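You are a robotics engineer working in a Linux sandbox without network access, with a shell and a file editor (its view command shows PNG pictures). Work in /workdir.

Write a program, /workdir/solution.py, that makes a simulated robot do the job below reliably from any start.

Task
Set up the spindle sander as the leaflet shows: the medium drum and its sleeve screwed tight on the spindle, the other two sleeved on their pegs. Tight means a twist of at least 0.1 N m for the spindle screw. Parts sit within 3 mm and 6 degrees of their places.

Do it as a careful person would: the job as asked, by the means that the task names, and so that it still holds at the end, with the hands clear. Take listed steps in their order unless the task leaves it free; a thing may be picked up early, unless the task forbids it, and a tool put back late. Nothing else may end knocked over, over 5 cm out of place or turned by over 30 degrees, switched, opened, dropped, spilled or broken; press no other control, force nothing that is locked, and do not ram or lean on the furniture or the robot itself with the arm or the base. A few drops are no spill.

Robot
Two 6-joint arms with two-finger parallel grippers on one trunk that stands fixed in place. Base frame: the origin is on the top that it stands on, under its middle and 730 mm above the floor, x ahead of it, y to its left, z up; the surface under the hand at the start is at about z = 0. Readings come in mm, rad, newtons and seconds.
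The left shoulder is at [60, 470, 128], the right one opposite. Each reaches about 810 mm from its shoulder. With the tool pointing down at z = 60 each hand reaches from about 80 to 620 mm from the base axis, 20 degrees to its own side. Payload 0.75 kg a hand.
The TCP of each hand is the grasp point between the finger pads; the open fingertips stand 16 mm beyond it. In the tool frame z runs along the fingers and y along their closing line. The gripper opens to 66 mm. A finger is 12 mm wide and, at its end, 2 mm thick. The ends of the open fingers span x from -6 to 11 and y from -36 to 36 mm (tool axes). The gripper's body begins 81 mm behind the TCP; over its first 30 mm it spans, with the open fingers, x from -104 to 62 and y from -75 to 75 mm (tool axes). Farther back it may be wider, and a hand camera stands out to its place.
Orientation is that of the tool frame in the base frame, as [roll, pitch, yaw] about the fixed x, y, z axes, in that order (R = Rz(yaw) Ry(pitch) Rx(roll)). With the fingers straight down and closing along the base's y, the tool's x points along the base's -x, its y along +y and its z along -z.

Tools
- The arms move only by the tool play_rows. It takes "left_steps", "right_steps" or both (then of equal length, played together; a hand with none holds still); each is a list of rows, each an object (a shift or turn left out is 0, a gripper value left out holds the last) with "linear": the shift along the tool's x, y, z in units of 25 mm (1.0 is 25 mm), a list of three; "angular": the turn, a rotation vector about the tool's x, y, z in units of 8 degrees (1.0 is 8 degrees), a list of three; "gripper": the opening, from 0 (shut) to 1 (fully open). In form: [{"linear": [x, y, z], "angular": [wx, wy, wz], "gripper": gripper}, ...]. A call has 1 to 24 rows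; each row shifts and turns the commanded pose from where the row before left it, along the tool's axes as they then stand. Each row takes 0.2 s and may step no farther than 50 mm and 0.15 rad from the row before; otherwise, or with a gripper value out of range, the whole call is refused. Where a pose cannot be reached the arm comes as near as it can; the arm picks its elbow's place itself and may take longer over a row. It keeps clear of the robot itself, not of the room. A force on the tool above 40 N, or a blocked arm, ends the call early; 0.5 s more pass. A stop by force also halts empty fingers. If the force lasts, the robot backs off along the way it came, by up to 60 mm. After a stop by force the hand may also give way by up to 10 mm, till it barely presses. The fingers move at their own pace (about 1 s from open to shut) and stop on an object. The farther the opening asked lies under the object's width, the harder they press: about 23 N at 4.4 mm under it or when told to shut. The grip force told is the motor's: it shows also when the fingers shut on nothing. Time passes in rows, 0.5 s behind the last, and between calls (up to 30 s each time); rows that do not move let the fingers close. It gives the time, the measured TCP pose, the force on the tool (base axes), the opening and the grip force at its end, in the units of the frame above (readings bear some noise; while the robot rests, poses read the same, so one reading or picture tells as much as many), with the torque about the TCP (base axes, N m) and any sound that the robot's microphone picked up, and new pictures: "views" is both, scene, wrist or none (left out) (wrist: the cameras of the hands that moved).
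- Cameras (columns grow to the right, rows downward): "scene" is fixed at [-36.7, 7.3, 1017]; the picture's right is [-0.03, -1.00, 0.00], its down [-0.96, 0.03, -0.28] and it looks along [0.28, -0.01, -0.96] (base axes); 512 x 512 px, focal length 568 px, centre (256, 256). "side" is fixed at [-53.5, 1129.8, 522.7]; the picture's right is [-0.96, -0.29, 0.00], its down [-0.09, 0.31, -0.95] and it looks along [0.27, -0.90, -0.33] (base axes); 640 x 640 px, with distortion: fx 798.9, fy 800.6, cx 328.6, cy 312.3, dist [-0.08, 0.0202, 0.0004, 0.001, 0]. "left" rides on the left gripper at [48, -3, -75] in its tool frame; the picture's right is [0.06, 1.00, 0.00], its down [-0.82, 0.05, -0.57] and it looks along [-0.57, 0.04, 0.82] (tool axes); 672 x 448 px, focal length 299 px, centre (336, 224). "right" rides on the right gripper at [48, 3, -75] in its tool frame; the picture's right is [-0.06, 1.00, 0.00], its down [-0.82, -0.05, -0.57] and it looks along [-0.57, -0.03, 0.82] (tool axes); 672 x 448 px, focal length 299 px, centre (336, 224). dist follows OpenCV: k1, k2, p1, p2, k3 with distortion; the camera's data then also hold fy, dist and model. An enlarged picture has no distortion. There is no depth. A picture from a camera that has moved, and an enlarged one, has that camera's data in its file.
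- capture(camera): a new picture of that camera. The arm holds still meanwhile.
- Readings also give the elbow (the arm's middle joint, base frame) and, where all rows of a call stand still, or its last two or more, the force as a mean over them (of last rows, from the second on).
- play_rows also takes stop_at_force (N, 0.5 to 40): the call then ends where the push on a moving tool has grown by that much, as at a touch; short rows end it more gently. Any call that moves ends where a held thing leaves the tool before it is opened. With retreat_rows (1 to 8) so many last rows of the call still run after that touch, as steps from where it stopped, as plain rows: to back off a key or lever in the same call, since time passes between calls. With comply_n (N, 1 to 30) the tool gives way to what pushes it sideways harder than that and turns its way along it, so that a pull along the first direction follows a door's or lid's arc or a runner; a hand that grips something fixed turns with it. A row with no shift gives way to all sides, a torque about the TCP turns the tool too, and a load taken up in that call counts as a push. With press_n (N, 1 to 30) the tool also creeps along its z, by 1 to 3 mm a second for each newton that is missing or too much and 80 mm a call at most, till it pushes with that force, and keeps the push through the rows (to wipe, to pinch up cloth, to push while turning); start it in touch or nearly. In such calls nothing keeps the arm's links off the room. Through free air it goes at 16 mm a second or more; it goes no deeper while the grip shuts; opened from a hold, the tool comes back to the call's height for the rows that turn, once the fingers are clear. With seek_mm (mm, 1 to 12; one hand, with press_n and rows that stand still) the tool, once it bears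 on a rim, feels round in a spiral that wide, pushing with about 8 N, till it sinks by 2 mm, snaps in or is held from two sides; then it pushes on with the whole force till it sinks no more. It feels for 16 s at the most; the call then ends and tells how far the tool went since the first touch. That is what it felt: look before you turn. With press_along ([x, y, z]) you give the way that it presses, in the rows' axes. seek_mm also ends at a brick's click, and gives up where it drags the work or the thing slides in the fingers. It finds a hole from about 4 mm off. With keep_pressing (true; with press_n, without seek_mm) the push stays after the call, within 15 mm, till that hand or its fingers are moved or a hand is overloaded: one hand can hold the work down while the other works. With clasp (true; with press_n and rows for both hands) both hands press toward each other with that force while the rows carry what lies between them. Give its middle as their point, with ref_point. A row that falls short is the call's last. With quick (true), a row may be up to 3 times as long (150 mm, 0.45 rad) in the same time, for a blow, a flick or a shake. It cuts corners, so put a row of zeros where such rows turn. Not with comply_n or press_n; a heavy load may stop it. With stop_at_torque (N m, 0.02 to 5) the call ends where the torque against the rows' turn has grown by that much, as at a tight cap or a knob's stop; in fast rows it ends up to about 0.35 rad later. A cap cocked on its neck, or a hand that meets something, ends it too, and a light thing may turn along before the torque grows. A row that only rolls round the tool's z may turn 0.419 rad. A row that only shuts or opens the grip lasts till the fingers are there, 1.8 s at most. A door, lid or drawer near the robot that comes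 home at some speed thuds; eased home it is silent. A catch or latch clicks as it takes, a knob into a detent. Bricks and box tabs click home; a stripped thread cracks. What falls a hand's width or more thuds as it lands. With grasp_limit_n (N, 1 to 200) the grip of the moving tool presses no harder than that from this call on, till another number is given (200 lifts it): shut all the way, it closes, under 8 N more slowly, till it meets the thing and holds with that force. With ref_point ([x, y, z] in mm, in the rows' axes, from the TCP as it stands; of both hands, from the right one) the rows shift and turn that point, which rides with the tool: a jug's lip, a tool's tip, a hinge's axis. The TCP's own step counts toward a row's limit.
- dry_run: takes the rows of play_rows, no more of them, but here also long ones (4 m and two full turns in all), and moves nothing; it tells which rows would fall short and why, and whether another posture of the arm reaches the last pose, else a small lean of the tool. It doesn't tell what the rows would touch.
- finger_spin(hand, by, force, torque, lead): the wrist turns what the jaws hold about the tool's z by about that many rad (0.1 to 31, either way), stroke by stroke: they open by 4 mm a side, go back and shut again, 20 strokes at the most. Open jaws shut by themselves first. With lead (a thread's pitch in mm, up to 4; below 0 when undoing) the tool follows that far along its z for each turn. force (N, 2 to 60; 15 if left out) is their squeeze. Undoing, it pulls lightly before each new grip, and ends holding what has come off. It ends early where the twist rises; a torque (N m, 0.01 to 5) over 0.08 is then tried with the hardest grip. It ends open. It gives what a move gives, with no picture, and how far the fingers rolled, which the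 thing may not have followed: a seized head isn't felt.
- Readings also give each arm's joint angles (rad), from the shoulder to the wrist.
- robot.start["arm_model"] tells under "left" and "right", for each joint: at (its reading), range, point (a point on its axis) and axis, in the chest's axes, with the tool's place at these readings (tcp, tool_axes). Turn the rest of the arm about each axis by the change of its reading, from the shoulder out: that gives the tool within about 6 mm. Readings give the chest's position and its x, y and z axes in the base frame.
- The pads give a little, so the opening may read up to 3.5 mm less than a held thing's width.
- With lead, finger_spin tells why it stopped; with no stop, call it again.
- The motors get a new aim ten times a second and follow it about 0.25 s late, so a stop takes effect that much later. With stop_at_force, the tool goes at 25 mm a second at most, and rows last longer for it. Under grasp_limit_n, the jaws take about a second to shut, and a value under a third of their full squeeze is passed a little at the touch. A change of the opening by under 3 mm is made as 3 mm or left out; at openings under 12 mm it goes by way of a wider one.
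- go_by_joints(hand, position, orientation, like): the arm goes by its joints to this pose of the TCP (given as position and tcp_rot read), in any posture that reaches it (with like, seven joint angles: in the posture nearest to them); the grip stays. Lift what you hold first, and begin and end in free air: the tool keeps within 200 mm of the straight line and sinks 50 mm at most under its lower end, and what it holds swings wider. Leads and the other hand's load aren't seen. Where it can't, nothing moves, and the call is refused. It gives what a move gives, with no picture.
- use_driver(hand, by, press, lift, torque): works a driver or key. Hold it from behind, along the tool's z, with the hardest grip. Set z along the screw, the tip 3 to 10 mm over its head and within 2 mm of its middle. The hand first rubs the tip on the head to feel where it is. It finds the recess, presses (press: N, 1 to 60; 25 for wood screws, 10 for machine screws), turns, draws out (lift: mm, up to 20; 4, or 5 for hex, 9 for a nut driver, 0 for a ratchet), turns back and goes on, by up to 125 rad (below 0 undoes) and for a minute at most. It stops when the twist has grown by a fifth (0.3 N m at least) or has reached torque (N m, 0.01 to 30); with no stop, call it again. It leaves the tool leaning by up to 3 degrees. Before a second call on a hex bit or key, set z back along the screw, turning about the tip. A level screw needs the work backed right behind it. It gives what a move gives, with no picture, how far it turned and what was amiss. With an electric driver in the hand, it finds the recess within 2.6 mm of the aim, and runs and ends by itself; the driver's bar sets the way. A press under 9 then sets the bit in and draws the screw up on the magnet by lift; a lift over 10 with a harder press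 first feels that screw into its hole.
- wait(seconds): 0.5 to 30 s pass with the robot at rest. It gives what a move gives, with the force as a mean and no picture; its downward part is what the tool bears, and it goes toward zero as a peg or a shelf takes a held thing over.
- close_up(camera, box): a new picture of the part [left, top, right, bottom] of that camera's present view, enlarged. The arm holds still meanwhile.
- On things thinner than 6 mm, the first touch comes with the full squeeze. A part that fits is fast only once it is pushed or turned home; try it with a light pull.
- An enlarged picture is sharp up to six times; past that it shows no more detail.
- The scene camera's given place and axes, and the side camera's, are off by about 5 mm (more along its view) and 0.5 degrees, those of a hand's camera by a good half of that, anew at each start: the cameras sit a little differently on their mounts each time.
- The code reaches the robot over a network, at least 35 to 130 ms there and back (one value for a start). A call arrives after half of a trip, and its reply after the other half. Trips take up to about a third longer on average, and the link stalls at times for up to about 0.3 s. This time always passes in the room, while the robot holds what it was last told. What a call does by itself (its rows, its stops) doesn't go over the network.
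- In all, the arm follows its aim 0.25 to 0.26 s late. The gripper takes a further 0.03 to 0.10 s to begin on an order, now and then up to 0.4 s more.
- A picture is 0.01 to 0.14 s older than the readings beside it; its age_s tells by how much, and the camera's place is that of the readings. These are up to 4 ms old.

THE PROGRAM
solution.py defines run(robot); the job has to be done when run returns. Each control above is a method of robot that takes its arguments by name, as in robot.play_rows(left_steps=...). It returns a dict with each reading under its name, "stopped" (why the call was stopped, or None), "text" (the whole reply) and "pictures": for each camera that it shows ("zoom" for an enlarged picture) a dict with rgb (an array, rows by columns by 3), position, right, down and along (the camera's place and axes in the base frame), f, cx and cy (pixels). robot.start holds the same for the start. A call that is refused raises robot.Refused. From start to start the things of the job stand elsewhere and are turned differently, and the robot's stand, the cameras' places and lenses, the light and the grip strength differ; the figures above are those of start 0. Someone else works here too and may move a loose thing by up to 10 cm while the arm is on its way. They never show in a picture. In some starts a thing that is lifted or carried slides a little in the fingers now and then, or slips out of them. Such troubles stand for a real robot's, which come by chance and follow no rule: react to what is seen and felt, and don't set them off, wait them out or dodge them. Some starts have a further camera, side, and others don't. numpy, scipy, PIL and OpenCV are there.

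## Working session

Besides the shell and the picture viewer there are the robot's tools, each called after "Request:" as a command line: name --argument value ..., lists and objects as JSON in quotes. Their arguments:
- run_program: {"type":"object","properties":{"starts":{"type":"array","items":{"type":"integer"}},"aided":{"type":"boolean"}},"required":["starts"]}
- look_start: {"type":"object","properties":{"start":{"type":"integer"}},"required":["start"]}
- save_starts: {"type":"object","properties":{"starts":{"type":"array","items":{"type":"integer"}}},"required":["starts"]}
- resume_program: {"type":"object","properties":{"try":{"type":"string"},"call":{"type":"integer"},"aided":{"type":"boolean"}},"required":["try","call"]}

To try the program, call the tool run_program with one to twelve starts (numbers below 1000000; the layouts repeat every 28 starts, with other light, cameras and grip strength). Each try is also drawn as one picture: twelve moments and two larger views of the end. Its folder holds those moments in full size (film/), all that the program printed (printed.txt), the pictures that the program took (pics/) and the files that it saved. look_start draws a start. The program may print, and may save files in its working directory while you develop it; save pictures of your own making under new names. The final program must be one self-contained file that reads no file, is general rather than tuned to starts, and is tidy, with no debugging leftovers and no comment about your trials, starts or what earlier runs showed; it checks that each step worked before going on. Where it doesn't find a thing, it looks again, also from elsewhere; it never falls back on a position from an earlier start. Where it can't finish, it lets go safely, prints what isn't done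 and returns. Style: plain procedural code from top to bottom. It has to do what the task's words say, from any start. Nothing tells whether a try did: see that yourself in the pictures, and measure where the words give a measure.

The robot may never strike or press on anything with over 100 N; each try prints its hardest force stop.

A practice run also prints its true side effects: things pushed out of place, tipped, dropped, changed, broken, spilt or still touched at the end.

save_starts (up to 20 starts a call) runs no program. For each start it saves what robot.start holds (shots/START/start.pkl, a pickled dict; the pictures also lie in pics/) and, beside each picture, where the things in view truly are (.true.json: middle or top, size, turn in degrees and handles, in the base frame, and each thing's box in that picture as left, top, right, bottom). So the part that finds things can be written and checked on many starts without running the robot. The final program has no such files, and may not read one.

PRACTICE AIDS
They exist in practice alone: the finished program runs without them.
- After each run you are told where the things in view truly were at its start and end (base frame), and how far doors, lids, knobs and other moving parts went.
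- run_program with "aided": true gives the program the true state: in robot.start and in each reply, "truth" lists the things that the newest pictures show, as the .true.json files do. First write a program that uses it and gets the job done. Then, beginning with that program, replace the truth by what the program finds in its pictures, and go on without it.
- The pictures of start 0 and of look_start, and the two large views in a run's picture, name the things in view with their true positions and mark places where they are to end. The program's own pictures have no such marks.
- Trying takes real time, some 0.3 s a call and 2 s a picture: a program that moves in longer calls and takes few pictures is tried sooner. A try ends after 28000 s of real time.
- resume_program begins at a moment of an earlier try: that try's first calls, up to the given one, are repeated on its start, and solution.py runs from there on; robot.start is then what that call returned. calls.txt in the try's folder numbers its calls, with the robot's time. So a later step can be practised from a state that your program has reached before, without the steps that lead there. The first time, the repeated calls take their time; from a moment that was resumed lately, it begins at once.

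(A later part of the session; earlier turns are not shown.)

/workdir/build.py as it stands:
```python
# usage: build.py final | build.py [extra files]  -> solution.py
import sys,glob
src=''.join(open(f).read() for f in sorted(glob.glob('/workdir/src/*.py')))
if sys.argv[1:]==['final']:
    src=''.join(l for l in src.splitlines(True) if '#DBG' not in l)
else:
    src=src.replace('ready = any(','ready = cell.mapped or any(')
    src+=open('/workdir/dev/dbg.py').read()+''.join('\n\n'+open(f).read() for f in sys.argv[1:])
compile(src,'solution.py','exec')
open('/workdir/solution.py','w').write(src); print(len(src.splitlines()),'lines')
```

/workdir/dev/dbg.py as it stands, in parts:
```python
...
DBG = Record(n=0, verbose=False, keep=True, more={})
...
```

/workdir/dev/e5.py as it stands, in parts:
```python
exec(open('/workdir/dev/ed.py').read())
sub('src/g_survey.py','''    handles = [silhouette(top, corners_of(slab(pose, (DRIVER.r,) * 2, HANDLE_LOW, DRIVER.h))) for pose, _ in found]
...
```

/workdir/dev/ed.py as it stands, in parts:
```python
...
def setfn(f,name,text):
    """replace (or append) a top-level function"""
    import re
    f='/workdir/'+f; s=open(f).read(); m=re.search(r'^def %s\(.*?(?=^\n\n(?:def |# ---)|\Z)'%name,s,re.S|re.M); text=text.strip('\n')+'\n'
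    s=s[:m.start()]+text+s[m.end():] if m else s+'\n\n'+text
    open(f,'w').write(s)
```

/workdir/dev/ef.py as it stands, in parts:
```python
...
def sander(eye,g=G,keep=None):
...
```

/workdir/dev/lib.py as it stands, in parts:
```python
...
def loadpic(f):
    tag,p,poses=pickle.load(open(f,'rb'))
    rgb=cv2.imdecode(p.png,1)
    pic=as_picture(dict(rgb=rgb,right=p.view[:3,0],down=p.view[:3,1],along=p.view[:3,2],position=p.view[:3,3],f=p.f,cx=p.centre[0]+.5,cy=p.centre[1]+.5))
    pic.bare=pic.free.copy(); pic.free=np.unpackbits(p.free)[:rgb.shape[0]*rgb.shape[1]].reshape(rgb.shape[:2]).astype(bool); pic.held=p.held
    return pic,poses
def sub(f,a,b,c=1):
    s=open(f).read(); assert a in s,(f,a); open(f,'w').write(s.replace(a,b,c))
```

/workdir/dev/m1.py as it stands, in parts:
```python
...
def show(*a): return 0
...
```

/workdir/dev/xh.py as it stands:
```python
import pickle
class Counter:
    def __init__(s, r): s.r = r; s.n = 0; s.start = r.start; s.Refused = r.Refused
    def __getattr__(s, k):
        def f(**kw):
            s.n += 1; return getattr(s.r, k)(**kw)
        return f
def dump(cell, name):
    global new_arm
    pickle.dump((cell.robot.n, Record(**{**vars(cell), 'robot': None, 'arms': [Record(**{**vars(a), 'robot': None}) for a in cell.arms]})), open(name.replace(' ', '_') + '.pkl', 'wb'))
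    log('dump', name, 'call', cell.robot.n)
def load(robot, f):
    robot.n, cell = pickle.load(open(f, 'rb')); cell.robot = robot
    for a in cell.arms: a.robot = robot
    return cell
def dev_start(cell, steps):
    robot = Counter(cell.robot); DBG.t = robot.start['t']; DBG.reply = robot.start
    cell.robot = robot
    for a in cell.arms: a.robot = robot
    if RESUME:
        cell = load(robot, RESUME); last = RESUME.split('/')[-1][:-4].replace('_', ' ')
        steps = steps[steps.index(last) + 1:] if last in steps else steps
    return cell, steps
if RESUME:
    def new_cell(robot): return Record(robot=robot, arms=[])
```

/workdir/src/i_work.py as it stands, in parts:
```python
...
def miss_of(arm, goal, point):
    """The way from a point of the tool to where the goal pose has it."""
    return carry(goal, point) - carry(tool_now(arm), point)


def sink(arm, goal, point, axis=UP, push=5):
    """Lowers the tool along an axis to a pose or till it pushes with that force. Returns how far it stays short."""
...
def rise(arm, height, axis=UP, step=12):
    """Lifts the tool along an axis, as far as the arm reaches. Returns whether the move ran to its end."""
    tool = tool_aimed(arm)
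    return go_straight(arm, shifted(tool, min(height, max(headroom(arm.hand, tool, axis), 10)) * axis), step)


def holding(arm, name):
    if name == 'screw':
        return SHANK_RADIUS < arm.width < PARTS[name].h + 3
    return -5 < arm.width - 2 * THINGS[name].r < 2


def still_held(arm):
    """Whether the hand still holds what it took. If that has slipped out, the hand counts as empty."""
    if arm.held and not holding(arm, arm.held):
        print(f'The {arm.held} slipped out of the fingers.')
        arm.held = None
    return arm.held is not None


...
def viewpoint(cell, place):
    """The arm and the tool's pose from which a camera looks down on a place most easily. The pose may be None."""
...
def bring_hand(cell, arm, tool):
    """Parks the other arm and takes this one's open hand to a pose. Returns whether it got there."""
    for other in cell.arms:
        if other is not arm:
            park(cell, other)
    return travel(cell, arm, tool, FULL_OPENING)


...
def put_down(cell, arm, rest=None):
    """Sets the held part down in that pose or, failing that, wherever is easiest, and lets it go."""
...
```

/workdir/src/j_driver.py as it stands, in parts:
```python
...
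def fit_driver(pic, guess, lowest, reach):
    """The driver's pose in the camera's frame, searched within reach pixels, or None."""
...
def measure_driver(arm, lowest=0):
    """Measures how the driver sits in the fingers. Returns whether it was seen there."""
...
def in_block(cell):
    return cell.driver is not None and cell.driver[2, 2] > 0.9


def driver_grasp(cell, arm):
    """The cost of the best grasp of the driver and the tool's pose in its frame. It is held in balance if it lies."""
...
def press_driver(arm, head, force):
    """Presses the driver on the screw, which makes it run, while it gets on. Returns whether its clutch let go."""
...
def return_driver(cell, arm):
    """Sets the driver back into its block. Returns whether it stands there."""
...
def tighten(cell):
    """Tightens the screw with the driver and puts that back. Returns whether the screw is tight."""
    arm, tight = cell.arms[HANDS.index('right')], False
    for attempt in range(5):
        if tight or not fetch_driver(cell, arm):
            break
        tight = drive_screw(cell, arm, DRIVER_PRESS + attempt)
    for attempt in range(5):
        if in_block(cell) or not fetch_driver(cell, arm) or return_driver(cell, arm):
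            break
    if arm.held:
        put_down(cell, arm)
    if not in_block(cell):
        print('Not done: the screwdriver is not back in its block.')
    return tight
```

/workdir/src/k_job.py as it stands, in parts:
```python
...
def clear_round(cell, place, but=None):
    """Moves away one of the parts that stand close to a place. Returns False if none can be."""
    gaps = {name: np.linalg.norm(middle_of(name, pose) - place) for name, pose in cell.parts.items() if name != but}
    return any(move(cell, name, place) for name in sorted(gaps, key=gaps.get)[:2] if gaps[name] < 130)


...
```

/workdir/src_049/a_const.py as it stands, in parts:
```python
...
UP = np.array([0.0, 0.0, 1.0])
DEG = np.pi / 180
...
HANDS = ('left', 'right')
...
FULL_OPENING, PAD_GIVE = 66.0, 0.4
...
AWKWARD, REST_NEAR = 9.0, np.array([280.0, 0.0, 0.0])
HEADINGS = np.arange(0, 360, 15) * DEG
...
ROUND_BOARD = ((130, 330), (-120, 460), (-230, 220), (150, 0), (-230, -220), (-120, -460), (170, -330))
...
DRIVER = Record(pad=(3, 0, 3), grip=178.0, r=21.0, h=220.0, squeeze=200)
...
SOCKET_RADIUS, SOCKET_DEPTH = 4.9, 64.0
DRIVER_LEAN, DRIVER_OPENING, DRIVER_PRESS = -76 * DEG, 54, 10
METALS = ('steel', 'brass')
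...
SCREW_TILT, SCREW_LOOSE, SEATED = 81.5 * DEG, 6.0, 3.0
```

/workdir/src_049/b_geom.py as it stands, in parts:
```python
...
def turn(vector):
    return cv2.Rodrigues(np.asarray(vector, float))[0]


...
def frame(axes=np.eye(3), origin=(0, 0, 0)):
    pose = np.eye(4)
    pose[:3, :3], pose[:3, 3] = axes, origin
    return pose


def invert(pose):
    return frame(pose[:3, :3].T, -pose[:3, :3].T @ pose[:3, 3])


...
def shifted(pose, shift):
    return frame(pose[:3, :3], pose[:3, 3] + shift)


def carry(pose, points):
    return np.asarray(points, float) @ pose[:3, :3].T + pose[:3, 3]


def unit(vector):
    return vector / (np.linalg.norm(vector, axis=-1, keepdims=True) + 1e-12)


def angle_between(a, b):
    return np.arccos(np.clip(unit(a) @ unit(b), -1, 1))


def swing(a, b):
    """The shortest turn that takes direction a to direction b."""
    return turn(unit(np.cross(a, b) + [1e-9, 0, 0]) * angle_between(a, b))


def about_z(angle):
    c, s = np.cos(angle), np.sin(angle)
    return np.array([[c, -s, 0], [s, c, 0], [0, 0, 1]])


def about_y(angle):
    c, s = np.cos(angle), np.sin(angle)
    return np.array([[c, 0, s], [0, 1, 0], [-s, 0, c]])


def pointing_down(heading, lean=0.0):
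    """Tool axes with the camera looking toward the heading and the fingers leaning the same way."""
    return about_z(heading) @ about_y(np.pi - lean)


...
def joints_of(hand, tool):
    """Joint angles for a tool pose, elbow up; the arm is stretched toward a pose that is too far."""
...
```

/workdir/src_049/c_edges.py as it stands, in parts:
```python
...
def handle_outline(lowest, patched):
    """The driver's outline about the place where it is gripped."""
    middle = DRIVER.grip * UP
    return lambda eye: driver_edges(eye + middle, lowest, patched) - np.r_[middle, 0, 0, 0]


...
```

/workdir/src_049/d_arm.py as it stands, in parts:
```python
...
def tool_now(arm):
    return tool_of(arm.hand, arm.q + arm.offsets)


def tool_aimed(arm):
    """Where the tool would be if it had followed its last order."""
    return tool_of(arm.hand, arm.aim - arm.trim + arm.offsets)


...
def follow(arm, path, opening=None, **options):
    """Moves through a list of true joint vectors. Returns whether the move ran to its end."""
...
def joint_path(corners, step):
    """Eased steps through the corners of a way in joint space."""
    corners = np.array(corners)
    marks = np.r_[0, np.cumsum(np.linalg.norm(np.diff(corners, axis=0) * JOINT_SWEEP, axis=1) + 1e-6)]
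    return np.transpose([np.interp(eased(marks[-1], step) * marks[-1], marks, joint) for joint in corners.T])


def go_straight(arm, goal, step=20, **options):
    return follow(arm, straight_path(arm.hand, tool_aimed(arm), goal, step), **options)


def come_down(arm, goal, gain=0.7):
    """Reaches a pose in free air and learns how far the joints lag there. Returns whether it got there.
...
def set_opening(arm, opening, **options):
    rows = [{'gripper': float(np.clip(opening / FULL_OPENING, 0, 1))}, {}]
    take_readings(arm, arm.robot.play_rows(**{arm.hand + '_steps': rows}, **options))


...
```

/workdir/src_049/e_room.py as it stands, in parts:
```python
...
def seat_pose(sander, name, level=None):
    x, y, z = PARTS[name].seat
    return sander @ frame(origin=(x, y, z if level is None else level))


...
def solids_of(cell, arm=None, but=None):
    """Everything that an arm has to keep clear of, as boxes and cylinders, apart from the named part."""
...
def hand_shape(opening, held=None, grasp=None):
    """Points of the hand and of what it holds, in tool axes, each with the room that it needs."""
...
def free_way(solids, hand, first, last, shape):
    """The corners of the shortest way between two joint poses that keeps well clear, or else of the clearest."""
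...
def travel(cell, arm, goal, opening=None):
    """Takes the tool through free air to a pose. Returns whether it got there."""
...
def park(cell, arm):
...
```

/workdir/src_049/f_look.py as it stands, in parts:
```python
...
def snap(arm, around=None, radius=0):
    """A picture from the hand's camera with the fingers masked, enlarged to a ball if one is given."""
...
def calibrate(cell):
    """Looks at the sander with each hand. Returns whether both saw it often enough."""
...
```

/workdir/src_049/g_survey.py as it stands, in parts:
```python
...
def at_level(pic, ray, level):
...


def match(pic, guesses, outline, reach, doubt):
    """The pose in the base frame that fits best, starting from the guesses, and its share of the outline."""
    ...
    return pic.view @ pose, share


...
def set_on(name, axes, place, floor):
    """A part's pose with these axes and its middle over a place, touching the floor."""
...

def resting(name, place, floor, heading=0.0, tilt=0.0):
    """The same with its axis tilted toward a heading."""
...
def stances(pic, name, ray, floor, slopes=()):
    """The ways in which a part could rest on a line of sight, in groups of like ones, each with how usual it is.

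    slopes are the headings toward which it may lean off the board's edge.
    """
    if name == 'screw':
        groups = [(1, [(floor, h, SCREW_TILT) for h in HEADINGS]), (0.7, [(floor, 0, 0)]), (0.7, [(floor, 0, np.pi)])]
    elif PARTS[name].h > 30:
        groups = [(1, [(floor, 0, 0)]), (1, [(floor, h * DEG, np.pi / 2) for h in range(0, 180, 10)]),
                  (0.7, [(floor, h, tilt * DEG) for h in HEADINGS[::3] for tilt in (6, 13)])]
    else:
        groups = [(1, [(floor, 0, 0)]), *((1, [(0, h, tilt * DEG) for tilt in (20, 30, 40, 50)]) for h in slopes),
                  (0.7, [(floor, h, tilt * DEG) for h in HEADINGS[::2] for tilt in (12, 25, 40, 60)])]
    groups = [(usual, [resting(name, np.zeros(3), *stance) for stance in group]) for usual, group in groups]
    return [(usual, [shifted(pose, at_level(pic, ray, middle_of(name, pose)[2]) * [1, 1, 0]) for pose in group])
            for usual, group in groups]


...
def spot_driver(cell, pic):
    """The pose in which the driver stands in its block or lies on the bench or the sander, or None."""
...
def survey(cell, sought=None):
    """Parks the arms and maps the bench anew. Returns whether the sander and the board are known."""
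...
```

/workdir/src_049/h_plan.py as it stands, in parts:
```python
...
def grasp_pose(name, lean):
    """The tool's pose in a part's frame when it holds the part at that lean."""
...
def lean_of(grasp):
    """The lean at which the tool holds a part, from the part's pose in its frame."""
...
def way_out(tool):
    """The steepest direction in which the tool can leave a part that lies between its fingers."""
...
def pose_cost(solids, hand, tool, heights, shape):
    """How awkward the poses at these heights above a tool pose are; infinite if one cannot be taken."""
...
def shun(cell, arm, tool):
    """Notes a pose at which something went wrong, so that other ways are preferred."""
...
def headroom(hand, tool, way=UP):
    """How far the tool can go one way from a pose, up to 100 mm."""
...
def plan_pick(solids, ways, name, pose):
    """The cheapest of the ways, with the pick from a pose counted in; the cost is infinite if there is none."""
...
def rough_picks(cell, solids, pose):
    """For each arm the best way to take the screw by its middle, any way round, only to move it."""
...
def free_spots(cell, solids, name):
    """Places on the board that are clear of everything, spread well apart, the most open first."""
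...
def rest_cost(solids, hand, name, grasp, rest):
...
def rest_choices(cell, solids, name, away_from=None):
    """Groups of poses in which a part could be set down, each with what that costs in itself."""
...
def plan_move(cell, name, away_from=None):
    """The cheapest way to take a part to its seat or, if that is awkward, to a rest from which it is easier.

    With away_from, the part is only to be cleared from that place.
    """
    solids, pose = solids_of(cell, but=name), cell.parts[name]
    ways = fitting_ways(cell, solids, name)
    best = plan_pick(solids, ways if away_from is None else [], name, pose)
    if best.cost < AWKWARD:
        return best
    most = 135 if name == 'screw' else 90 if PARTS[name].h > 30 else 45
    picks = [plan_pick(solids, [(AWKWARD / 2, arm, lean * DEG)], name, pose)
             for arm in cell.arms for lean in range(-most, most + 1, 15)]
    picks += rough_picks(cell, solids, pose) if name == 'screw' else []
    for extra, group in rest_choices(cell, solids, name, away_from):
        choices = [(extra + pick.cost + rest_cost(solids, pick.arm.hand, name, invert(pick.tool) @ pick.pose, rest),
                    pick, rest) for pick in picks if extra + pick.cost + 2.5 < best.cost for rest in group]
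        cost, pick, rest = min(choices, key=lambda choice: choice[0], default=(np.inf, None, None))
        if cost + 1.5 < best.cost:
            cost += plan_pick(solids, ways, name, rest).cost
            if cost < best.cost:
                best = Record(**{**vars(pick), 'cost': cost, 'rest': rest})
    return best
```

View /workdir/v/m.png

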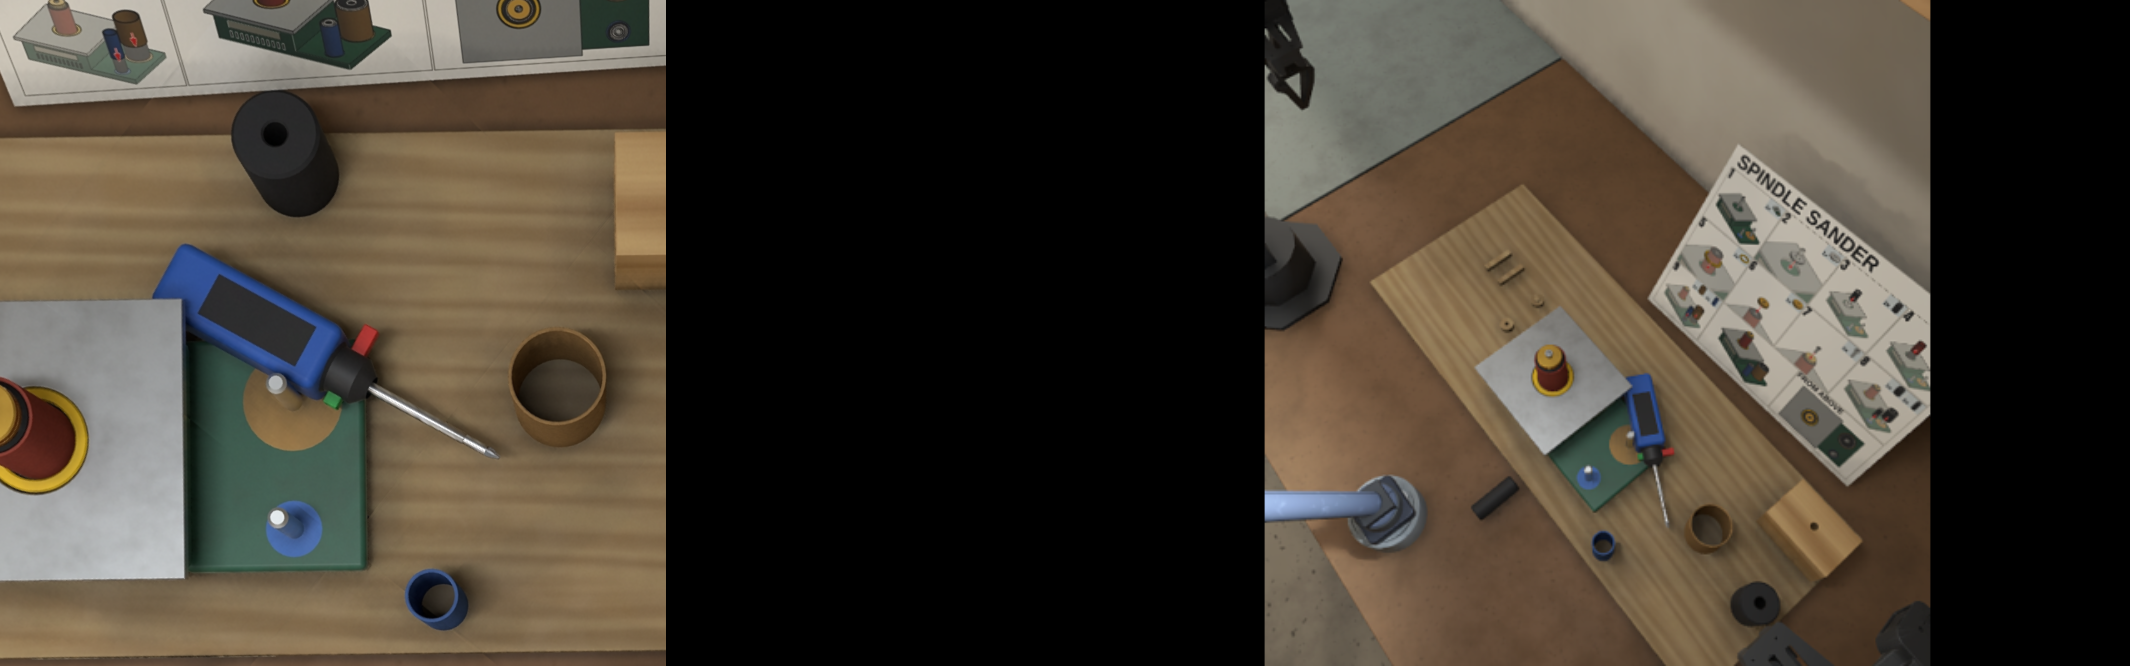

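```bash
cd /workdir && ./lgs 050_start192 "screw 0" "driver" 170 | grep -v "hover\|  sander" | head -40; sed -n '/^def spot_on_bench/,/^def covers/p' src/g_survey.py | tail -52
```

```text
===== screw 0 426.4
plan screw 16.2 left -12 426.4 [ -0.86  -0.49   0.15 238.16 224.83  14.87]
  part screw 72 0.83 [214.27 -14.63  14.1 ] [-0.22  1.53 -2.55] [-0.25  0.95  0.16] [0.83 0.83]
  shifts {'screw': 5}
  part screw 73 0.78 [214.08 -17.57  15.45] [ 2.12  0.08 -1.19] [-0.25  0.95  0.16] [0.78 0.78]
  part screw 74 0.82 [214.37 -17.73  14.96] [ 0.28 -0.16 -0.49] [-0.25  0.95  0.16] [0.79 0.82]
  pick miss [-1.1   0.86 -0.47]
  pick miss [-0.95  0.85 -0.77]
  at grasp [-0.34 -0.4  -0.58] [-1.9  1.2  3.5] 465.3
  width 12.2 33.2
put down screw [238.16 224.83  14.87] [-0.86 -0.49  0.15] 0.7079910984881667
STOP 478.5 left stopped in row 13 (left hand): the held thing left the tool; the commanded pose is now the measured one
shun left
===== screw 1 484.6
sander [1.   1.   0.55]
  scores screw [ 51. 225. 215.  17.  15.] [  22.  229.  217.   20. -100.] [ 13. 226. 213.  24. 100.]
survey 490.3 large drum [ 387. -425.   47.  100.] small sleeve [511. -51.  47. 100.] small drum [ 354. -335.   47.  100.] large sleeve [ 478. -221.   47.  100.] screw [22
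plan screw 3.5 left -50 490.3 
  part screw 75 0.88 [227.95 213.6   16.9 ] [1.29 0.79 0.26] [-0.73 -0.66  0.15] [0.85 0.88]
  shifts {'screw': 3}
  part screw 76 0.87 [228.12 213.73  16.43] [ 2.7  -1.28 -0.21] [-0.73 -0.66  0.15] [0.87 0.85]
  part screw 77 0.88 [228.61 213.8   16.09] [ 0.49  0.07 -0.34] [-0.73 -0.66  0.15] [0.88 0.85]
  pick miss [-1.33 -0.53  0.74]
  pick miss [-0.41 -0.26  0.6 ]
  at grasp [-0.4  -0.75 -0.81] [-2.2 -0.5  7.2] 528.6
  width -1.4 33.1
  held screw 78 0.84 [-0.03 -0.11 -0.3 ] [-0.46  2.13  0.02] y 0.06
  changed 0.68 2.4
  held screw 82 0.67 [ 0.01  0.02 -0.03] [0.02 0.   0.  ] y 0.07
 entered [-0.14  0.72 -7.18] [-0.25  0.16] [ 2.2 -2.5  1.2]
 down -0.4 [-0.04  0.97 12.5 ] [-0.29  0.06] [ 1.9 -1.4  1.3]
  post screw 85 0.95 [ 0.52 -0.46  5.49] [0.51 0.95 0.93 0.95 0.95] True
dump screw call 321
    hiding.append(cylinder(cell.board @ frame(origin=(*STANDS['screw'][:2], 0)), STAND_RADIUS, 0, STANDS['screw'][2]))
    mask_solids(top, hiding)
    bench = frame(origin=BENCH_MIDDLE + cell.board[:3, 3] * [0, 1, 0])
    top = within(top, corners_of(slab(bench, BENCH_HALF, 0, 0)))
    tint, found = tints(top, 1.2), []
    for name in names:
        likeness = likeness_of(PARTS[name].colour, tint)
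        for ray in peaks(top, likeness, 0.6 * PARTS[name].r + 1, 26 if name == 'screw' else 6):
            place = at_level(top, ray, BOARD_TOP + (30 if PARTS[name].h > 30 else 5))
            groups = stances(top, name, ray, *floor_under(cell, name, place))
            for share, pose in match_stances(pic, name, groups, hiding, name == 'screw'):
                inner, outer = colour_fit(top, likeness, name, pose)
                found.append((share * max(inner - outer, 0) ** 0.5, name, pose))
        for guess in [] if name == 'screw' else upright_guesses(cell, top, name):
            share, pose = match_stances(pic, name, [(1, [guess])], hiding, False)[0]
            found.append((share - 0.45, name, pose))
    DBG.top = top  #DBG
    return found


def spot_on_sander(cell, pic, name):
    """Poses in which a part may have fallen onto the sander's table, plate or posts, as (score, name, pose)."""
    part, pic = PARTS[name], Record(**{**vars(pic), 'view': invert(cell.sander) @ pic.view})
    table, plate, *posts = sander_solids(Record(sander=np.eye(4), fitted=cell.fitted))
    top = from_above(pic, np.array([45.0, 0, 0]), (190, 130), 0.8)
    table_top = corners_of(slab(np.eye(4), np.subtract(TABLE_HALF, 2.5), 0, 0))
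    bare, around = within(top, table_top), within(top, np.vstack([corners_of(table, 10), corners_of(plate, 10)]))
    mask_solids(bare, [*posts, cylinder(np.eye(4), HOLE_RADIUS, 0, 0)])
    mask_solids(around, [*posts, table] if part.colour == 'steel' else posts)
    if not bare.free.any():
        return []
    logs = np.log(top.image + 3) @ TINT
    tint = logs - np.median(logs[bare.free], axis=0) + np.float32(COLOURS['steel'][0])
    tint[..., 0] = np.clip(tint[..., 0] + 0.4, -1, 0.4)
    likeness, found = likeness_of(part.colour, tint), []
    places = [(ray, 0, posts) if (np.abs(at_level(top, ray, 4)[:2]) < np.add(TABLE_HALF, 3)).all() else
              (ray, PLATE_TOP, [*posts, table]) for ray in peaks(around, likeness, part.r, 6)]
    places += [(np.r_[part.seat[:2], part.entry - drop + part.h / 2] - pic.view[:3, 3], part.entry - drop, [])
               for drop in (0, 10, 20) if drop < part.r]
    for ray, floor, hiding in places:
        for share, pose in match_stances(pic, name, stances(top, name, ray, floor), hiding, name == 'screw'):
            inner, outer = colour_fit(top, likeness, name, pose)
            found.append((share * max(inner * (inner - outer), 0) ** 0.5, pose))
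            DBG.more[id(pose)] = share, inner, outer  #DBG
    for ray in peaks(bare, edge_maps(bare).max(0)[1:-1, 1:-1], part.r, 5):
        matches = match_stances(within(pic, table_top), name, stances(top, name, ray, 0), posts, False)
        found += [(share - 0.2, pose) for share, pose in matches]
    DBG.info = [DBG.more.get(id(p), (s, 0, 0)) for s, p in found]; DBG.more.clear()  #DBG
    return [(score, name, cell.sander @ pose) for score, pose in found]


def covers(pic, name, pose, point):
```

```bash
cd /workdir && cat > /tmp/s1.py <<'EOF'
exec(open('/workdir/dev/lib.py').read())
import time
log=lambda *a:None
n,cell=pickle.load(open('/workdir/runs/050_start202/clamp_disc.pkl','rb'))
for place in ([435.37,358.15,0],[300,250,0],[420,-180,0],[540,0,0]):
  for tilt in (np.pi,0):
    cell.parts['screw']=resting('screw',np.array(place,float),12*(place[0]<500),0,tilt)
    t=time.time(); p=plan_move(cell,'screw'); solids=solids_of(cell,but='screw'); pose=cell.parts['screw']
    picks=[plan_pick(solids,[(AWKWARD/2,arm,lean*DEG)],'screw',pose) for arm in cell.arms for lean in range(-135,136,15)]
    r=rough_picks(cell,solids,pose)
    print(place,tilt,round(p.cost,1),p.cost<np.inf and (p.arm.hand,round(p.lean/DEG),p.rest is not None),round(time.time()-t,1),[(q.arm.hand,round(q.lean/DEG),round(q.cost,1)) for q in picks+r if q.cost<np.inf])
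EOF
python3 /tmp/s1.py
```

```text
[435.37, 358.15, 0] 3.141592653589793 inf False 3.7 [('left', -135, np.float64(6.3)), ('left', 135, np.float64(6.9)), ('left', 0, np.float64(9.6))]
[435.37, 358.15, 0] 0 4.2 ('left', -46, False) 2.3 [('left', -45, np.float64(5.9)), ('left', -30, np.float64(5.4)), ('left', -15, np.float64(5.1)), ('left', 0, np.float64(5.0)), ('left', 15, np.float64(5.2)), ('left', 30, np.float64(5.5)), ('left', 45, np.float64(5.9)), ('left', 0, np.float64(9.6))]
[300, 250, 0] 3.141592653589793 inf False 3.8 [('left', -135, np.float64(6.9)), ('left', 135, np.float64(9.3)), ('left', 0, np.float64(9.7))]
[300, 250, 0] 0 4.5 ('left', -42, False) 2.3 [('left', -45, np.float64(6.3)), ('left', -30, np.float64(5.4)), ('left', -15, np.float64(5.2)), ('left', 0, np.float64(5.1)), ('left', 15, np.float64(5.3)), ('left', 30, np.float64(5.6)), ('left', 45, np.float64(6.0)), ('left', 0, np.float64(9.7))]
[420, -180, 0] 3.141592653589793 inf False 3.6 [('right', -135, np.float64(7.2)), ('right', 0, np.float64(9.6))]
[420, -180, 0] 0 6.0 ('right', -42, False) 2.3 [('right', -45, np.float64(7.8)), ('right', -30, np.float64(6.0)), ('right', -15, np.float64(5.3)), ('right', 0, np.float64(5.1)), ('right', 15, np.float64(5.2)), ('right', 30, np.float64(5.7)), ('right', 45, np.float64(6.3)), ('right', 0, np.float64(9.6))]
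[540, 0, 0] 3.141592653589793 inf False 1.5 []
[540, 0, 0] 0 inf False 1.8 []
```

```bash
cd /workdir && sed -n '/^def in_block/,/^def press_driver/p' src/j_driver.py | cut -c1-200; sed -n '/^def easiest_rest/,$p' src/h_plan.py | head -12; grep -n "easiest_rest" src/*.py; python3 - <<'EOF'
import json,glob
t=json.load(open(glob.glob('/workdir/shots/0/pics/*scene*.true.json')[0])); 
print([x for x in (t if isinstance(t,list) else t.get('things',t)) if 'driver' in str(x) or 'bar' in str(x)])
EOF
```

```text
def in_block(cell):
    return cell.driver is not None and cell.driver[2, 2] > 0.9


def driver_grasp(cell, arm):
    """The cost of the best grasp of the driver and the tool's pose in its frame. It is held in balance if it lies."""
    solids, shape = solids_of(Record(**{**vars(cell), 'driver': None})), hand_shape(DRIVER_OPENING)
    choices = [(0, grasp_pose('driver', DRIVER_LEAN))] if in_block(cell) else [
        (abs(lower - 15) / 10 + (lean / 12) ** 2, shifted(grasp_pose('driver', DRIVER_LEAN + lean * DEG), -lower * UP))
        for lower in (-10, 0, 15, 30) for lean in range(-56, 29, 14)]
    return min(((cost + pose_cost(solids, arm.hand, cell.driver @ grasp, (0, 30, 70), shape), grasp)
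                for cost, grasp in choices), key=lambda choice: choice[0])


def take_driver(cell, arm, grasp):
    """Takes the driver by its sides, so that the camera sees its tip, and lifts it."""
    lowest, backed = SOCKET_DEPTH * in_block(cell), shifted(grasp, [14, 0, 0])
    if not bring_hand(cell, arm, shifted(cell.driver @ backed, (headroom(arm.hand, cell.driver @ backed) + 5) * UP)):
        return
    for height, reach in ((85, 100), (60, 20)) if in_block(cell) else ((65, 100), (35, 20)):
        come_down(arm, shifted(cell.driver @ backed, height * UP), 0.9)
        pic = snap(arm)
        pose = fit_driver(pic, invert(pic.view) @ cell.driver, lowest, reach)
        if pose is None:
            return
        cell.driver = driver = pic.view @ pose
        if in_block(cell):
            cell.stand = cell.driver = frame(swing(driver[:3, 2], UP) @ driver[:3, :3], driver[:3, 3])
    if not in_block(cell):
        set_opening(arm, DRIVER_OPENING)
    if go_straight(arm, shifted(driver @ grasp, 8 * UP), 8):
        go_straight(arm, shifted(driver @ grasp, 0.7 * miss_of(arm, tool_aimed(arm), DRIVER.pad)), 4)
        log('  at driver', miss_of(arm, driver @ grasp, DRIVER.pad) @ driver[:3, :3], arm.force)  #DBG
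        set_opening(arm, 0, grasp_limit_n=DRIVER.squeeze)
        arm.grasp = invert(tool_now(arm)) @ driver
        if measure_driver(arm, lowest):
            arm.held, cell.driver = 'driver', None
            rise(arm, SOCKET_DEPTH + 36, step=8)
            measure_driver(arm)
            return
    leave_driver(cell, arm)


def fetch_driver(cell, arm):
    """Gets the driver into the hand from its block or from where it has fallen. Returns whether the hand holds it.

    If it can only be taken at a lean that is unfit for work, it is first laid down in a better place.
    """
    for attempt in range(6):
        if still_held(arm):
            return True
        if cell.driver is None or attempt > 1:
            rise(arm, 60)
            survey(cell, 'driver')
        if cell.driver is None:
            continue
        cost, grasp = driver_grasp(cell, arm)
        log('===== driver', attempt, round(cost, 1), cell.driver[:3, 2:].T.ravel(), round(lean_of(invert(grasp)) / DEG), DBG.t)  #DBG
        if cost < np.inf or in_block(cell):
            take_driver(cell, arm, grasp)
        elif not clear_round(cell, carry(cell.driver, DRIVER.grip * UP)):
            break
        if arm.held and abs(lean_of(arm.grasp) - DRIVER_LEAN) > 21 * DEG:
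            put_down(cell, arm)
    return still_held(arm)


def leave_driver(cell, arm):
    set_opening(arm, FULL_OPENING)
    arm.held = None
    go_straight(arm, shifted(tool_aimed(arm), 12 * cell.driver[:3, 0] + 90 * UP), 10)


def press_driver(arm, head, force):
def easiest_rest(cell, solids, arm):
    """The pose in which the held part is set down most easily. If none bears it, it is left to tip over."""
    name = arm.held
    tipping = [set_on(name, pointing_down(heading) @ arm.grasp[:3, :3], spot, spot[2])
               for spot in free_spots(cell, solids, name)[:12] for heading in HEADINGS[::2]]
    choices = [(extra + rest_cost(solids, arm.hand, name, arm.grasp, pose), pose)
               for extra, group in [*rest_choices(cell, solids, name), (3 * AWKWARD, tipping)] for pose in group]
    return min(choices, key=lambda choice: choice[0])[1]


def plan_move(cell, name, away_from=None):
    """The cheapest way to take a part to its seat or, if that is awkward, to a rest from which it is easier.
src/h_plan.py:217:def easiest_rest(cell, solids, arm):
src/i_work.py:172:            rest = easiest_rest(cell, solids, arm)
[{'name': 'electric cross screwdriver', 'centre': [424.0, -374.0, 171.0], 'size': [42.0, 42.0, 134.0], 'yaw': -89.0, 'tilt': 0, 'foot_top_z': [104.0, 238.0], 'box': [464, 90, 512, 141]}, {'name': 'way bar (green end pushed in: it drives in; red: o', 'centre': [420.0, -374.0, 120.0], 'moves': 'slides', 'axis': [-1.0, -0.01, -0.01], 'now': 5.0, 'shut_open': [-5.0, 5.0]}, {'name': 'electric cross screwdriver shaft', 'centre': [425.0, -374.0, 67.0], 'moves': 'turns', 'axis': [-0.01, 0.0, 1.0], 'pivot': [425.0, -374.0, 18.0], 'now': -0.0, 'shut_open': [0.0, 360.0]}]
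```

```bash
cd /workdir && cp -r src src_050 && cat > /tmp/e2.py <<'EOF'
exec(open('/workdir/dev/ed.py').read())
# screw on its head
sub('src/g_survey.py', '''        groups = [(1, [(floor, h, SCREW_TILT) for h in HEADINGS]), (0.7, [(floor, 0, 0)]), (0.7, [(floor, 0, np.pi)])]
''', '''        groups = [(1, [(floor, h, SCREW_TILT) for h in HEADINGS]), (0.7, [(floor, 0, 0)]),
                  (0.7 if angle_between(ray, -UP) > 20 * DEG else 0.35, [(floor, 0, np.pi)])]
''')
sub('src/g_survey.py', '''    slopes are the headings toward which it may lean off the board's edge.
''', '''    slopes are the headings toward which it may lean off the board's edge. From steeply above, a standing screw
    looks the same either way up.
''')
setfn('src/h_plan.py','easiest_rest','''
def easiest_rest(cell, solids, hand, name, grasp):
    """The pose in which a held part is set down most easily. If none bears it, it is left to tip over."""
    tipping = [set_on(name, pointing_down(heading) @ grasp[:3, :3], spot, spot[2])
               for spot in free_spots(cell, solids, name)[:12] for heading in HEADINGS[::2]]
    choices = [(extra + rest_cost(solids, hand, name, grasp, pose), pose)
               for extra, group in [*rest_choices(cell, solids, name), (3 * AWKWARD, tipping)] for pose in group]
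    return min(choices, key=lambda choice: choice[0])[1]
''')
sub('src/i_work.py','easiest_rest(cell, solids, arm)','easiest_rest(cell, solids, arm.hand, name, arm.grasp)')
sub('src/h_plan.py','''                best = Record(**{**vars(pick), 'cost': cost, 'rest': rest})
    return best
''','''                best = Record(**{**vars(pick), 'cost': cost, 'rest': rest})
    pick = min(picks, key=lambda pick: pick.cost)
    if best.cost == np.inf and pick.cost < np.inf and ways and away_from is None:
        rest = easiest_rest(cell, solids, pick.arm.hand, name, invert(pick.tool) @ pick.pose)
        best = Record(**{**vars(pick), 'rest': rest})
    return best
''')
# fallen driver
s=open('/workdir/src/j_driver.py').read()
a=s.index('def driver_grasp('); b=s.index('def press_driver(')
s=s[:a]+'''def grip_driver(cell, arm, driver, lowest):
    """Shuts the fingers on the driver at that pose and lifts it. They let go again if it is not between them."""
    set_opening(arm, 0, grasp_limit_n=DRIVER.squeeze)
    arm.grasp = invert(tool_now(arm)) @ driver
    log('  width', round(arm.width - 2 * DRIVER.r, 1))  #DBG
    if measure_driver(arm, lowest) or not in_block(cell) and holding(arm, 'driver'):
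        arm.held, cell.driver = 'driver', None
        rise(arm, SOCKET_DEPTH + 36, step=8)
        measure_driver(arm)
    else:
        leave_driver(cell, arm)


def leave_driver(cell, arm):
    set_opening(arm, FULL_OPENING)
    arm.held = None
    go_straight(arm, shifted(tool_aimed(arm), 12 * cell.driver[:3, 0] + 90 * UP), 10)


def draw_driver(cell, arm):
    """Takes the driver out of its block by its sides, so that the camera sees its tip."""
    grasp = grasp_pose('driver', DRIVER_LEAN)
    backed = shifted(grasp, [14, 0, 0])
    if not bring_hand(cell, arm, shifted(cell.driver @ backed, (headroom(arm.hand, cell.driver @ backed) + 5) * UP)):
        return
    for height, reach in ((85, 100), (60, 20)):
        come_down(arm, shifted(cell.driver @ backed, height * UP), 0.9)
        pic = snap(arm)
        pose = fit_driver(pic, invert(pic.view) @ cell.driver, SOCKET_DEPTH, reach)
        if pose is None:
            return
        driver = pic.view @ pose
        cell.stand = cell.driver = frame(swing(driver[:3, 2], UP) @ driver[:3, :3], driver[:3, 3])
    if go_straight(arm, shifted(driver @ grasp, 8 * UP), 8):
        go_straight(arm, shifted(driver @ grasp, 0.7 * miss_of(arm, tool_aimed(arm), DRIVER.pad)), 4)
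        log('  at driver', miss_of(arm, driver @ grasp, DRIVER.pad) @ driver[:3, :3], arm.force)  #DBG
        grip_driver(cell, arm, driver, SOCKET_DEPTH)
    else:
        leave_driver(cell, arm)


def search_driver(cell):
    """Looks for the driver with the scene camera, then with the hands' cameras."""
    survey(cell, 'driver')
    for place in [cell.sander[:3, 3], *carry(cell.board, [(x, y, 0) for x, y in ROUND_BOARD])]:
        arm, view = viewpoint(cell, place) if cell.driver is None else (None, None)
        if view is not None and bring_hand(cell, arm, view):
            cell.driver = spot_driver(cell, snap(arm))


def fallen_poses(cell):
    """Poses of the fallen driver's grip at the heights, slopes and rolls that look alike to the scene camera."""
    ray = unit(carry(cell.driver, DRIVER.grip * UP) - cell.camera.view[:3, 3] - cell.scene_shift)
    across = unit(np.cross(ray, cell.driver[:3, 2]))
    axes = [turn(slope * DEG * across) @ cell.driver[:3, 2] for slope in range(-60, 61, 6)]
    return [frame(about_z(np.arctan2(y, x)) @ about_y(np.arccos(z)) @ about_z(np.pi + roll * DEG),
                  at_level(cell.camera, ray, level) + cell.scene_shift)
            for x, y, z in axes if abs(z) < 0.85 for level in range(21, 150, 12) for roll in (-30, 0, 30)]


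def sight_driver(cell):
    """Corrects the fallen driver's pose from a hand's camera."""
    arm, view = viewpoint(cell, carry(cell.driver, DRIVER_BALANCE * UP))
    if view is not None and bring_hand(cell, arm, view):
        pic, guesses = snap(arm), fallen_poses(cell)
        pose, share = max((match(pic, guesses[i::9], handle_outline(0, False), 24, [6, 6, 6, 0.08, 0.08, 0.15])
                           for i in range(9)), key=lambda found: found[1])
        log('  sight', show('sight', pic, [(invert(pic.view) @ pose, handle_outline(0, False), False)]), round(share, 2), pose[:3, 3], pose[:3, 2], pose[:3, 0])  #DBG
        if share > 0.5:
            cell.driver = pose @ frame(origin=-DRIVER.grip * UP)


def fallen_grasps():
    """The tool's poses in the frame of the fallen driver, each with its cost and whether it is fit for work."""
    for level, lean, raised, turned in product((-20, -10, 0, 10, 20, 30), range(-56, 43, 14), (0, 8, 15), (0, 1)):
        grasp = frame(turn([turned * np.pi, 0, 0]), [raised, 0, DRIVER_BALANCE + level]) @ shifted(
            grasp_pose('driver', DRIVER_LEAN + lean * DEG), -DRIVER.grip * UP)
        fit = abs(lean) < 20 and not raised and not turned and level > -15
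        yield abs(level) / 8 + raised / 5 + abs(lean) / 20 + AWKWARD * (not fit), grasp, fit


def plan_lift(cell):
    """The cheapest way to pick the fallen driver up; the cost is infinite if there is none."""
    solids, shape = solids_of(Record(**{**vars(cell), 'driver': None})), hand_shape(DRIVER_OPENING)
    plans = [Record(cost=cost + pose_cost(solids, arm.hand, cell.driver @ grasp, (0, 30, 70), shape)
                    + AWKWARD * (fit and arm.hand != DRIVER_HAND) - 4 * (cell.driver @ grasp)[2, 2],
                    arm=arm, grasp=grasp, fit=fit and arm.hand == DRIVER_HAND)
             for arm in cell.arms for cost, grasp, fit in fallen_grasps()]
    return min(plans, key=lambda plan: plan.cost)


def driver_rest(cell, arm):
    """The pose in which to lay the held driver down so that it can be taken up for work."""
    solids, shape = solids_of(cell), hand_shape(DRIVER_OPENING)
    grasp = shifted(grasp_pose('driver', DRIVER_LEAN), (DRIVER_BALANCE - DRIVER.grip) * UP)
    return min((group[1] for _, group in rest_choices(cell, solids, 'driver')),
               key=lambda rest: rest_cost(solids, arm.hand, 'driver', arm.grasp, rest)
               + pose_cost(solids, DRIVER_HAND, rest @ grasp, (0, 30, 70), shape))


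def lift_driver(cell):
    """Picks the fallen driver up or clears the way to it. Returns False if neither can be done.

    If it can only be taken in a grasp that is unfit for work, it is laid down in a better place.
    """
    sight_driver(cell)
    plan = plan_lift(cell)
    log('plan driver', round(plan.cost, 1), plan.arm.hand, plan.fit, plan.grasp[:3, 3], plan.grasp[:3, 2], plan.grasp[1, 1], DBG.t)  #DBG
    if plan.cost == np.inf:
        return clear_round(cell, carry(cell.driver, DRIVER_BALANCE * UP))
    arm, tool = plan.arm, cell.driver @ plan.grasp
    if bring_hand(cell, arm, shifted(tool, max(headroom(arm.hand, tool), 70) * UP)):
        for height, reach in ((70, 39), (45, 15)):
            come_down(arm, shifted(tool, height * way_out(tool)), 0.9)
            pic = snap(arm)
            pose = fit_driver(pic, invert(pic.view) @ cell.driver, 0, reach)
            cell.driver = cell.driver if pose is None else pic.view @ pose
            tool = cell.driver @ plan.grasp
        set_opening(arm, DRIVER_OPENING)
        come_down(arm, shifted(tool, 40 * way_out(tool)))
        sink(arm, tool, DRIVER.pad, way_out(tool))
        log('  at driver', miss_of(arm, tool, DRIVER.pad) @ cell.driver[:3, :3], arm.force)  #DBG
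        grip_driver(cell, arm, cell.driver, 0)
    if not arm.held:
        shun(cell, arm, tool)
    elif not plan.fit or abs(lean_of(arm.grasp) - DRIVER_LEAN) > 21 * DEG:
        put_down(cell, arm, driver_rest(cell, arm))
    return True


def fetch_driver(cell, arm):
    """Gets the driver into the hand from its block or from where it has fallen. Returns whether the hand holds it."""
    for attempt in range(7):
        if still_held(arm):
            return True
        if not in_block(cell) or attempt > 1:
            rise(arm, 60)
            search_driver(cell)
        if cell.driver is not None: log('===== driver', attempt, carry(cell.driver, DRIVER.grip * UP), cell.driver[:3, 2], DBG.t)  #DBG
        if in_block(cell):
            draw_driver(cell, arm)
        elif cell.driver is None and attempt > 0 or cell.driver is not None and not lift_driver(cell):
            break
    return still_held(arm)


'''+s[b:]
s=s.replace("cell.arms[HANDS.index('right')]","cell.arms[HANDS.index(DRIVER_HAND)]")
open('/workdir/src/j_driver.py','w').write(s)
sub('src/a_const.py',"DRIVER_LEAN, DRIVER_OPENING, DRIVER_PRESS = -76 * DEG, 54, 10","DRIVER_HAND, DRIVER_LEAN, DRIVER_BALANCE, DRIVER_OPENING, DRIVER_PRESS = 'right', -76 * DEG, 163.0, 54, 10")
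EOF
python3 /tmp/e2.py && python3 /tmp/s1.py | cut -c1-120 && cat > /tmp/s2.py <<'EOF'
exec(open('/workdir/dev/lib.py').read())
import time
log=lambda *a:None
n,cell=pickle.load(open('/workdir/runs/050_start201/screw.pkl','rb'))
pic,_=loadpic('/workdir/runs/050_start201/bench568.pkl')
cell.driver=None
d=spot_driver(cell,pic); cell.driver=d; print(carry(d,178*UP),d[:3,2])
g=fallen_poses(cell); print(len(g))
best=min(g,key=lambda p:abs(p[2,3]-46)+100*abs(p[2,2])-50*p[2,0]); print(best)
cell.driver=best@frame(origin=-178*UP)
t=time.time(); p=plan_lift(cell); print(p.cost,p.arm.hand,p.fit,p.grasp,time.time()-t)
solids, shape = solids_of(Record(**{**vars(cell), 'driver': None})), hand_shape(DRIVER_OPENING)
for cost,grasp,fit in fallen_grasps():
    c=pose_cost(solids,'right',cell.driver@grasp,(0,30,70),shape)
    if c<np.inf: print(round(cost,1),round(c,1),fit,grasp[:3,3],grasp[:3,2],grasp[1,1])
EOF
python3 /tmp/s2.py | head -40
```

```text
[435.37, 358.15, 0] 3.141592653589793 6.3 ('left', -135, True) 4.5 [('left', -135, np.float64(6.3)), ('left', 135, np.fl
[435.37, 358.15, 0] 0 4.2 ('left', -46, False) 2.3 [('left', -45, np.float64(5.9)), ('left', -30, np.float64(5.4)), ('le
[300, 250, 0] 3.141592653589793 6.9 ('left', -135, True) 4.2 [('left', -135, np.float64(6.9)), ('left', 135, np.float64(
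[300, 250, 0] 0 4.5 ('left', -42, False) 2.3 [('left', -45, np.float64(6.3)), ('left', -30, np.float64(5.4)), ('left', -
[420, -180, 0] 3.141592653589793 7.2 ('right', -135, True) 3.7 [('right', -135, np.float64(7.2)), ('right', 0, np.float6
[420, -180, 0] 0 6.0 ('right', -42, False) 2.3 [('right', -45, np.float64(7.8)), ('right', -30, np.float64(6.0)), ('righ
[540, 0, 0] 3.141592653589793 inf False 1.6 []
[540, 0, 0] 0 inf False 1.8 []
[ 374.55 -107.45   33.34] [ 0.5   0.83 -0.25]
594
[[   0.02    0.87    0.5   371.51]
 [   0.04   -0.5     0.87 -110.  ]
 [   1.      0.     -0.05   45.  ]
 [   0.      0.      0.      1.  ]]
18.166296938171993 right False [[ -0.24   0.    -0.97  18.64]
 [ -0.    -1.     0.     0.  ]
 [ -0.97   0.     0.24 165.19]
 [  0.     0.     0.     1.  ]] 0.29825663566589355
13.6 13.6 False [  1.24   0.   138.94] [-0.88  0.    0.47] 1.0
15.2 10.7 False [  9.24   0.   138.94] [-0.88  0.    0.47] 1.0
16.6 10.3 False [ 16.24   0.   138.94] [-0.88  0.    0.47] 1.0
16.6 14.6 False [ 16.24   0.   147.06] [-0.88 -0.   -0.47] -1.0
12.9 11.1 False [  2.19   0.   139.36] [-0.97  0.    0.24] 1.0
12.9 20.9 False [  2.19   0.   146.64] [-0.97 -0.   -0.24] -1.0
14.5 11.3 False [ 10.19   0.   139.36] [-0.97  0.    0.24] 1.0
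14.5 12.2 False [ 10.19   0.   146.64] [-0.97 -0.   -0.24] -1.0
15.9 11.4 False [ 17.19   0.   139.36] [-0.97  0.    0.24] 1.0
15.9 11.4 False [ 17.19   0.   146.64] [-0.97 -0.   -0.24] -1.0
12.2 11.0 False [  3.   0. 146.] [-1.  0.  0.] -1.0
13.8 11.0 False [ 11.   0. 146.] [-1.  0.  0.] -1.0
15.2 11.0 False [ 18.   0. 146.] [-1.  0.  0.] -1.0
11.5 9.1 False [  3.64   0.   145.19] [-0.97  0.    0.24] -1.0
13.1 9.0 False [ 11.64   0.   145.19] [-0.97  0.    0.24] -1.0
14.5 8.9 False [ 18.64   0.   145.19] [-0.97  0.    0.24] -1.0
12.2 9.5 False [  4.06   0.   144.24] [-0.88  0.    0.47] -1.0
13.8 9.1 False [ 12.06   0.   144.24] [-0.88  0.    0.47] -1.0
15.2 8.8 False [ 19.06   0.   144.24] [-0.88  0.    0.47] -1.0
12.3 14.8 False [  1.24   0.   148.94] [-0.88  0.    0.47] 1.0
13.9 13.1 False [  9.24   0.   148.94] [-0.88  0.    0.47] 1.0
15.3 12.8 False [ 16.24   0.   148.94] [-0.88  0.    0.47] 1.0
11.7 14.1 False [  2.19   0.   149.36] [-0.97  0.    0.24] 1.0
11.7 13.5 False [  2.19   0.   156.64] [-0.97 -0.   -0.24] -1.0
13.2 14.0 False [ 10.19   0.   149.36] [-0.97  0.    0.24] 1.0
13.2 13.8 False [ 10.19   0.   156.64] [-0.97 -0.   -0.24] -1.0
14.7 13.9 False [ 17.19   0.   149.36] [-0.97  0.    0.24] 1.0
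14.7 13.0 False [ 17.19   0.   156.64] [-0.97 -0.   -0.24] -1.0
10.9 10.4 False [  3.   0. 156.] [-1.  0.  0.] -1.0
12.6 6.7 False [ 11.   0. 156.] [-1.  0.  0.] -1.0
```

```bash
cd /workdir && cat > dev/xr.py <<'EOF'
# practice harness: drops the driver again and again on its way to the spindle
def tell(cell, tag):
    r = cell.robot.capture(camera='scene'); t = r.get('truth') or []
    t = t if isinstance(t, list) else t.get('things', [])
    log(tag, *[(x['name'][-6:], x['centre'], x.get('axis'), x.get('now')) for x in t if 'driver' in x['name'] or 'way bar' in x['name']])
def run(robot):
    cell, steps = dev_start(new_cell(robot), [])
    if not any(survey(cell) and calibrate(cell) for attempt in range(3)): return
    arm = cell.arms[1]; rng = np.random.default_rng([int(abs(cell.board[0, 3]) * 10), SEED])
    for k in range(CYCLES + 1):
        ok = fetch_driver(cell, arm)
        if k: print('cycle', k, 'recovered' if ok else 'FAILED', round(DBG.t)); log('RESULT', k, ok, DBG.t)
        if not ok: tell(cell, 'TRUTH end'); return
        if k == CYCLES: break
        if k:
            measure_driver(arm); travel(cell, arm, shifted(cell.stand, 110 * UP) @ invert(arm.grasp))
        solids, shape = solids_of(cell, arm), hand_shape(2 * DRIVER.r)
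        target = seat_pose(cell.sander, 'screw') @ frame(origin=28 * UP)
        tool = min([target @ frame(about_z(h)) @ invert(arm.grasp) for h in HEADINGS], key=lambda tool: pose_cost(solids, arm.hand, tool, (-15, 15, 45), shape))
        way = free_way(solids, arm.hand, arm.aim - arm.trim + arm.offsets, joints_of(arm.hand, shifted(tool, 45 * UP)), hand_shape(arm.width, arm.held, arm.grasp))
        path = joint_path(way, 25); f = rng.uniform(0.15, 1.0)
        follow(arm, path[:max(1, int(f * len(path)))]); set_opening(arm, 50); cell.robot.wait(seconds=1.5); set_opening(arm, 66)
        log('DROP driver', k + 1, round(f, 2), DBG.t)
        arm.held = None; rise(arm, 60); park(cell, arm); tell(cell, 'TRUTH'); dump(cell, 'drop%d' % (k + 1))
    for attempt in range(3):
        if in_block(cell) or not fetch_driver(cell, arm) or return_driver(cell, arm): break
    print('in block', in_block(cell))
EOF
printf 'RESUME=None\nSEED=1\nCYCLES=4\n' > dev/res_r.py; python3 build.py dev/res_r.py dev/xh.py dev/xr.py
```

```text
2572 lines
```

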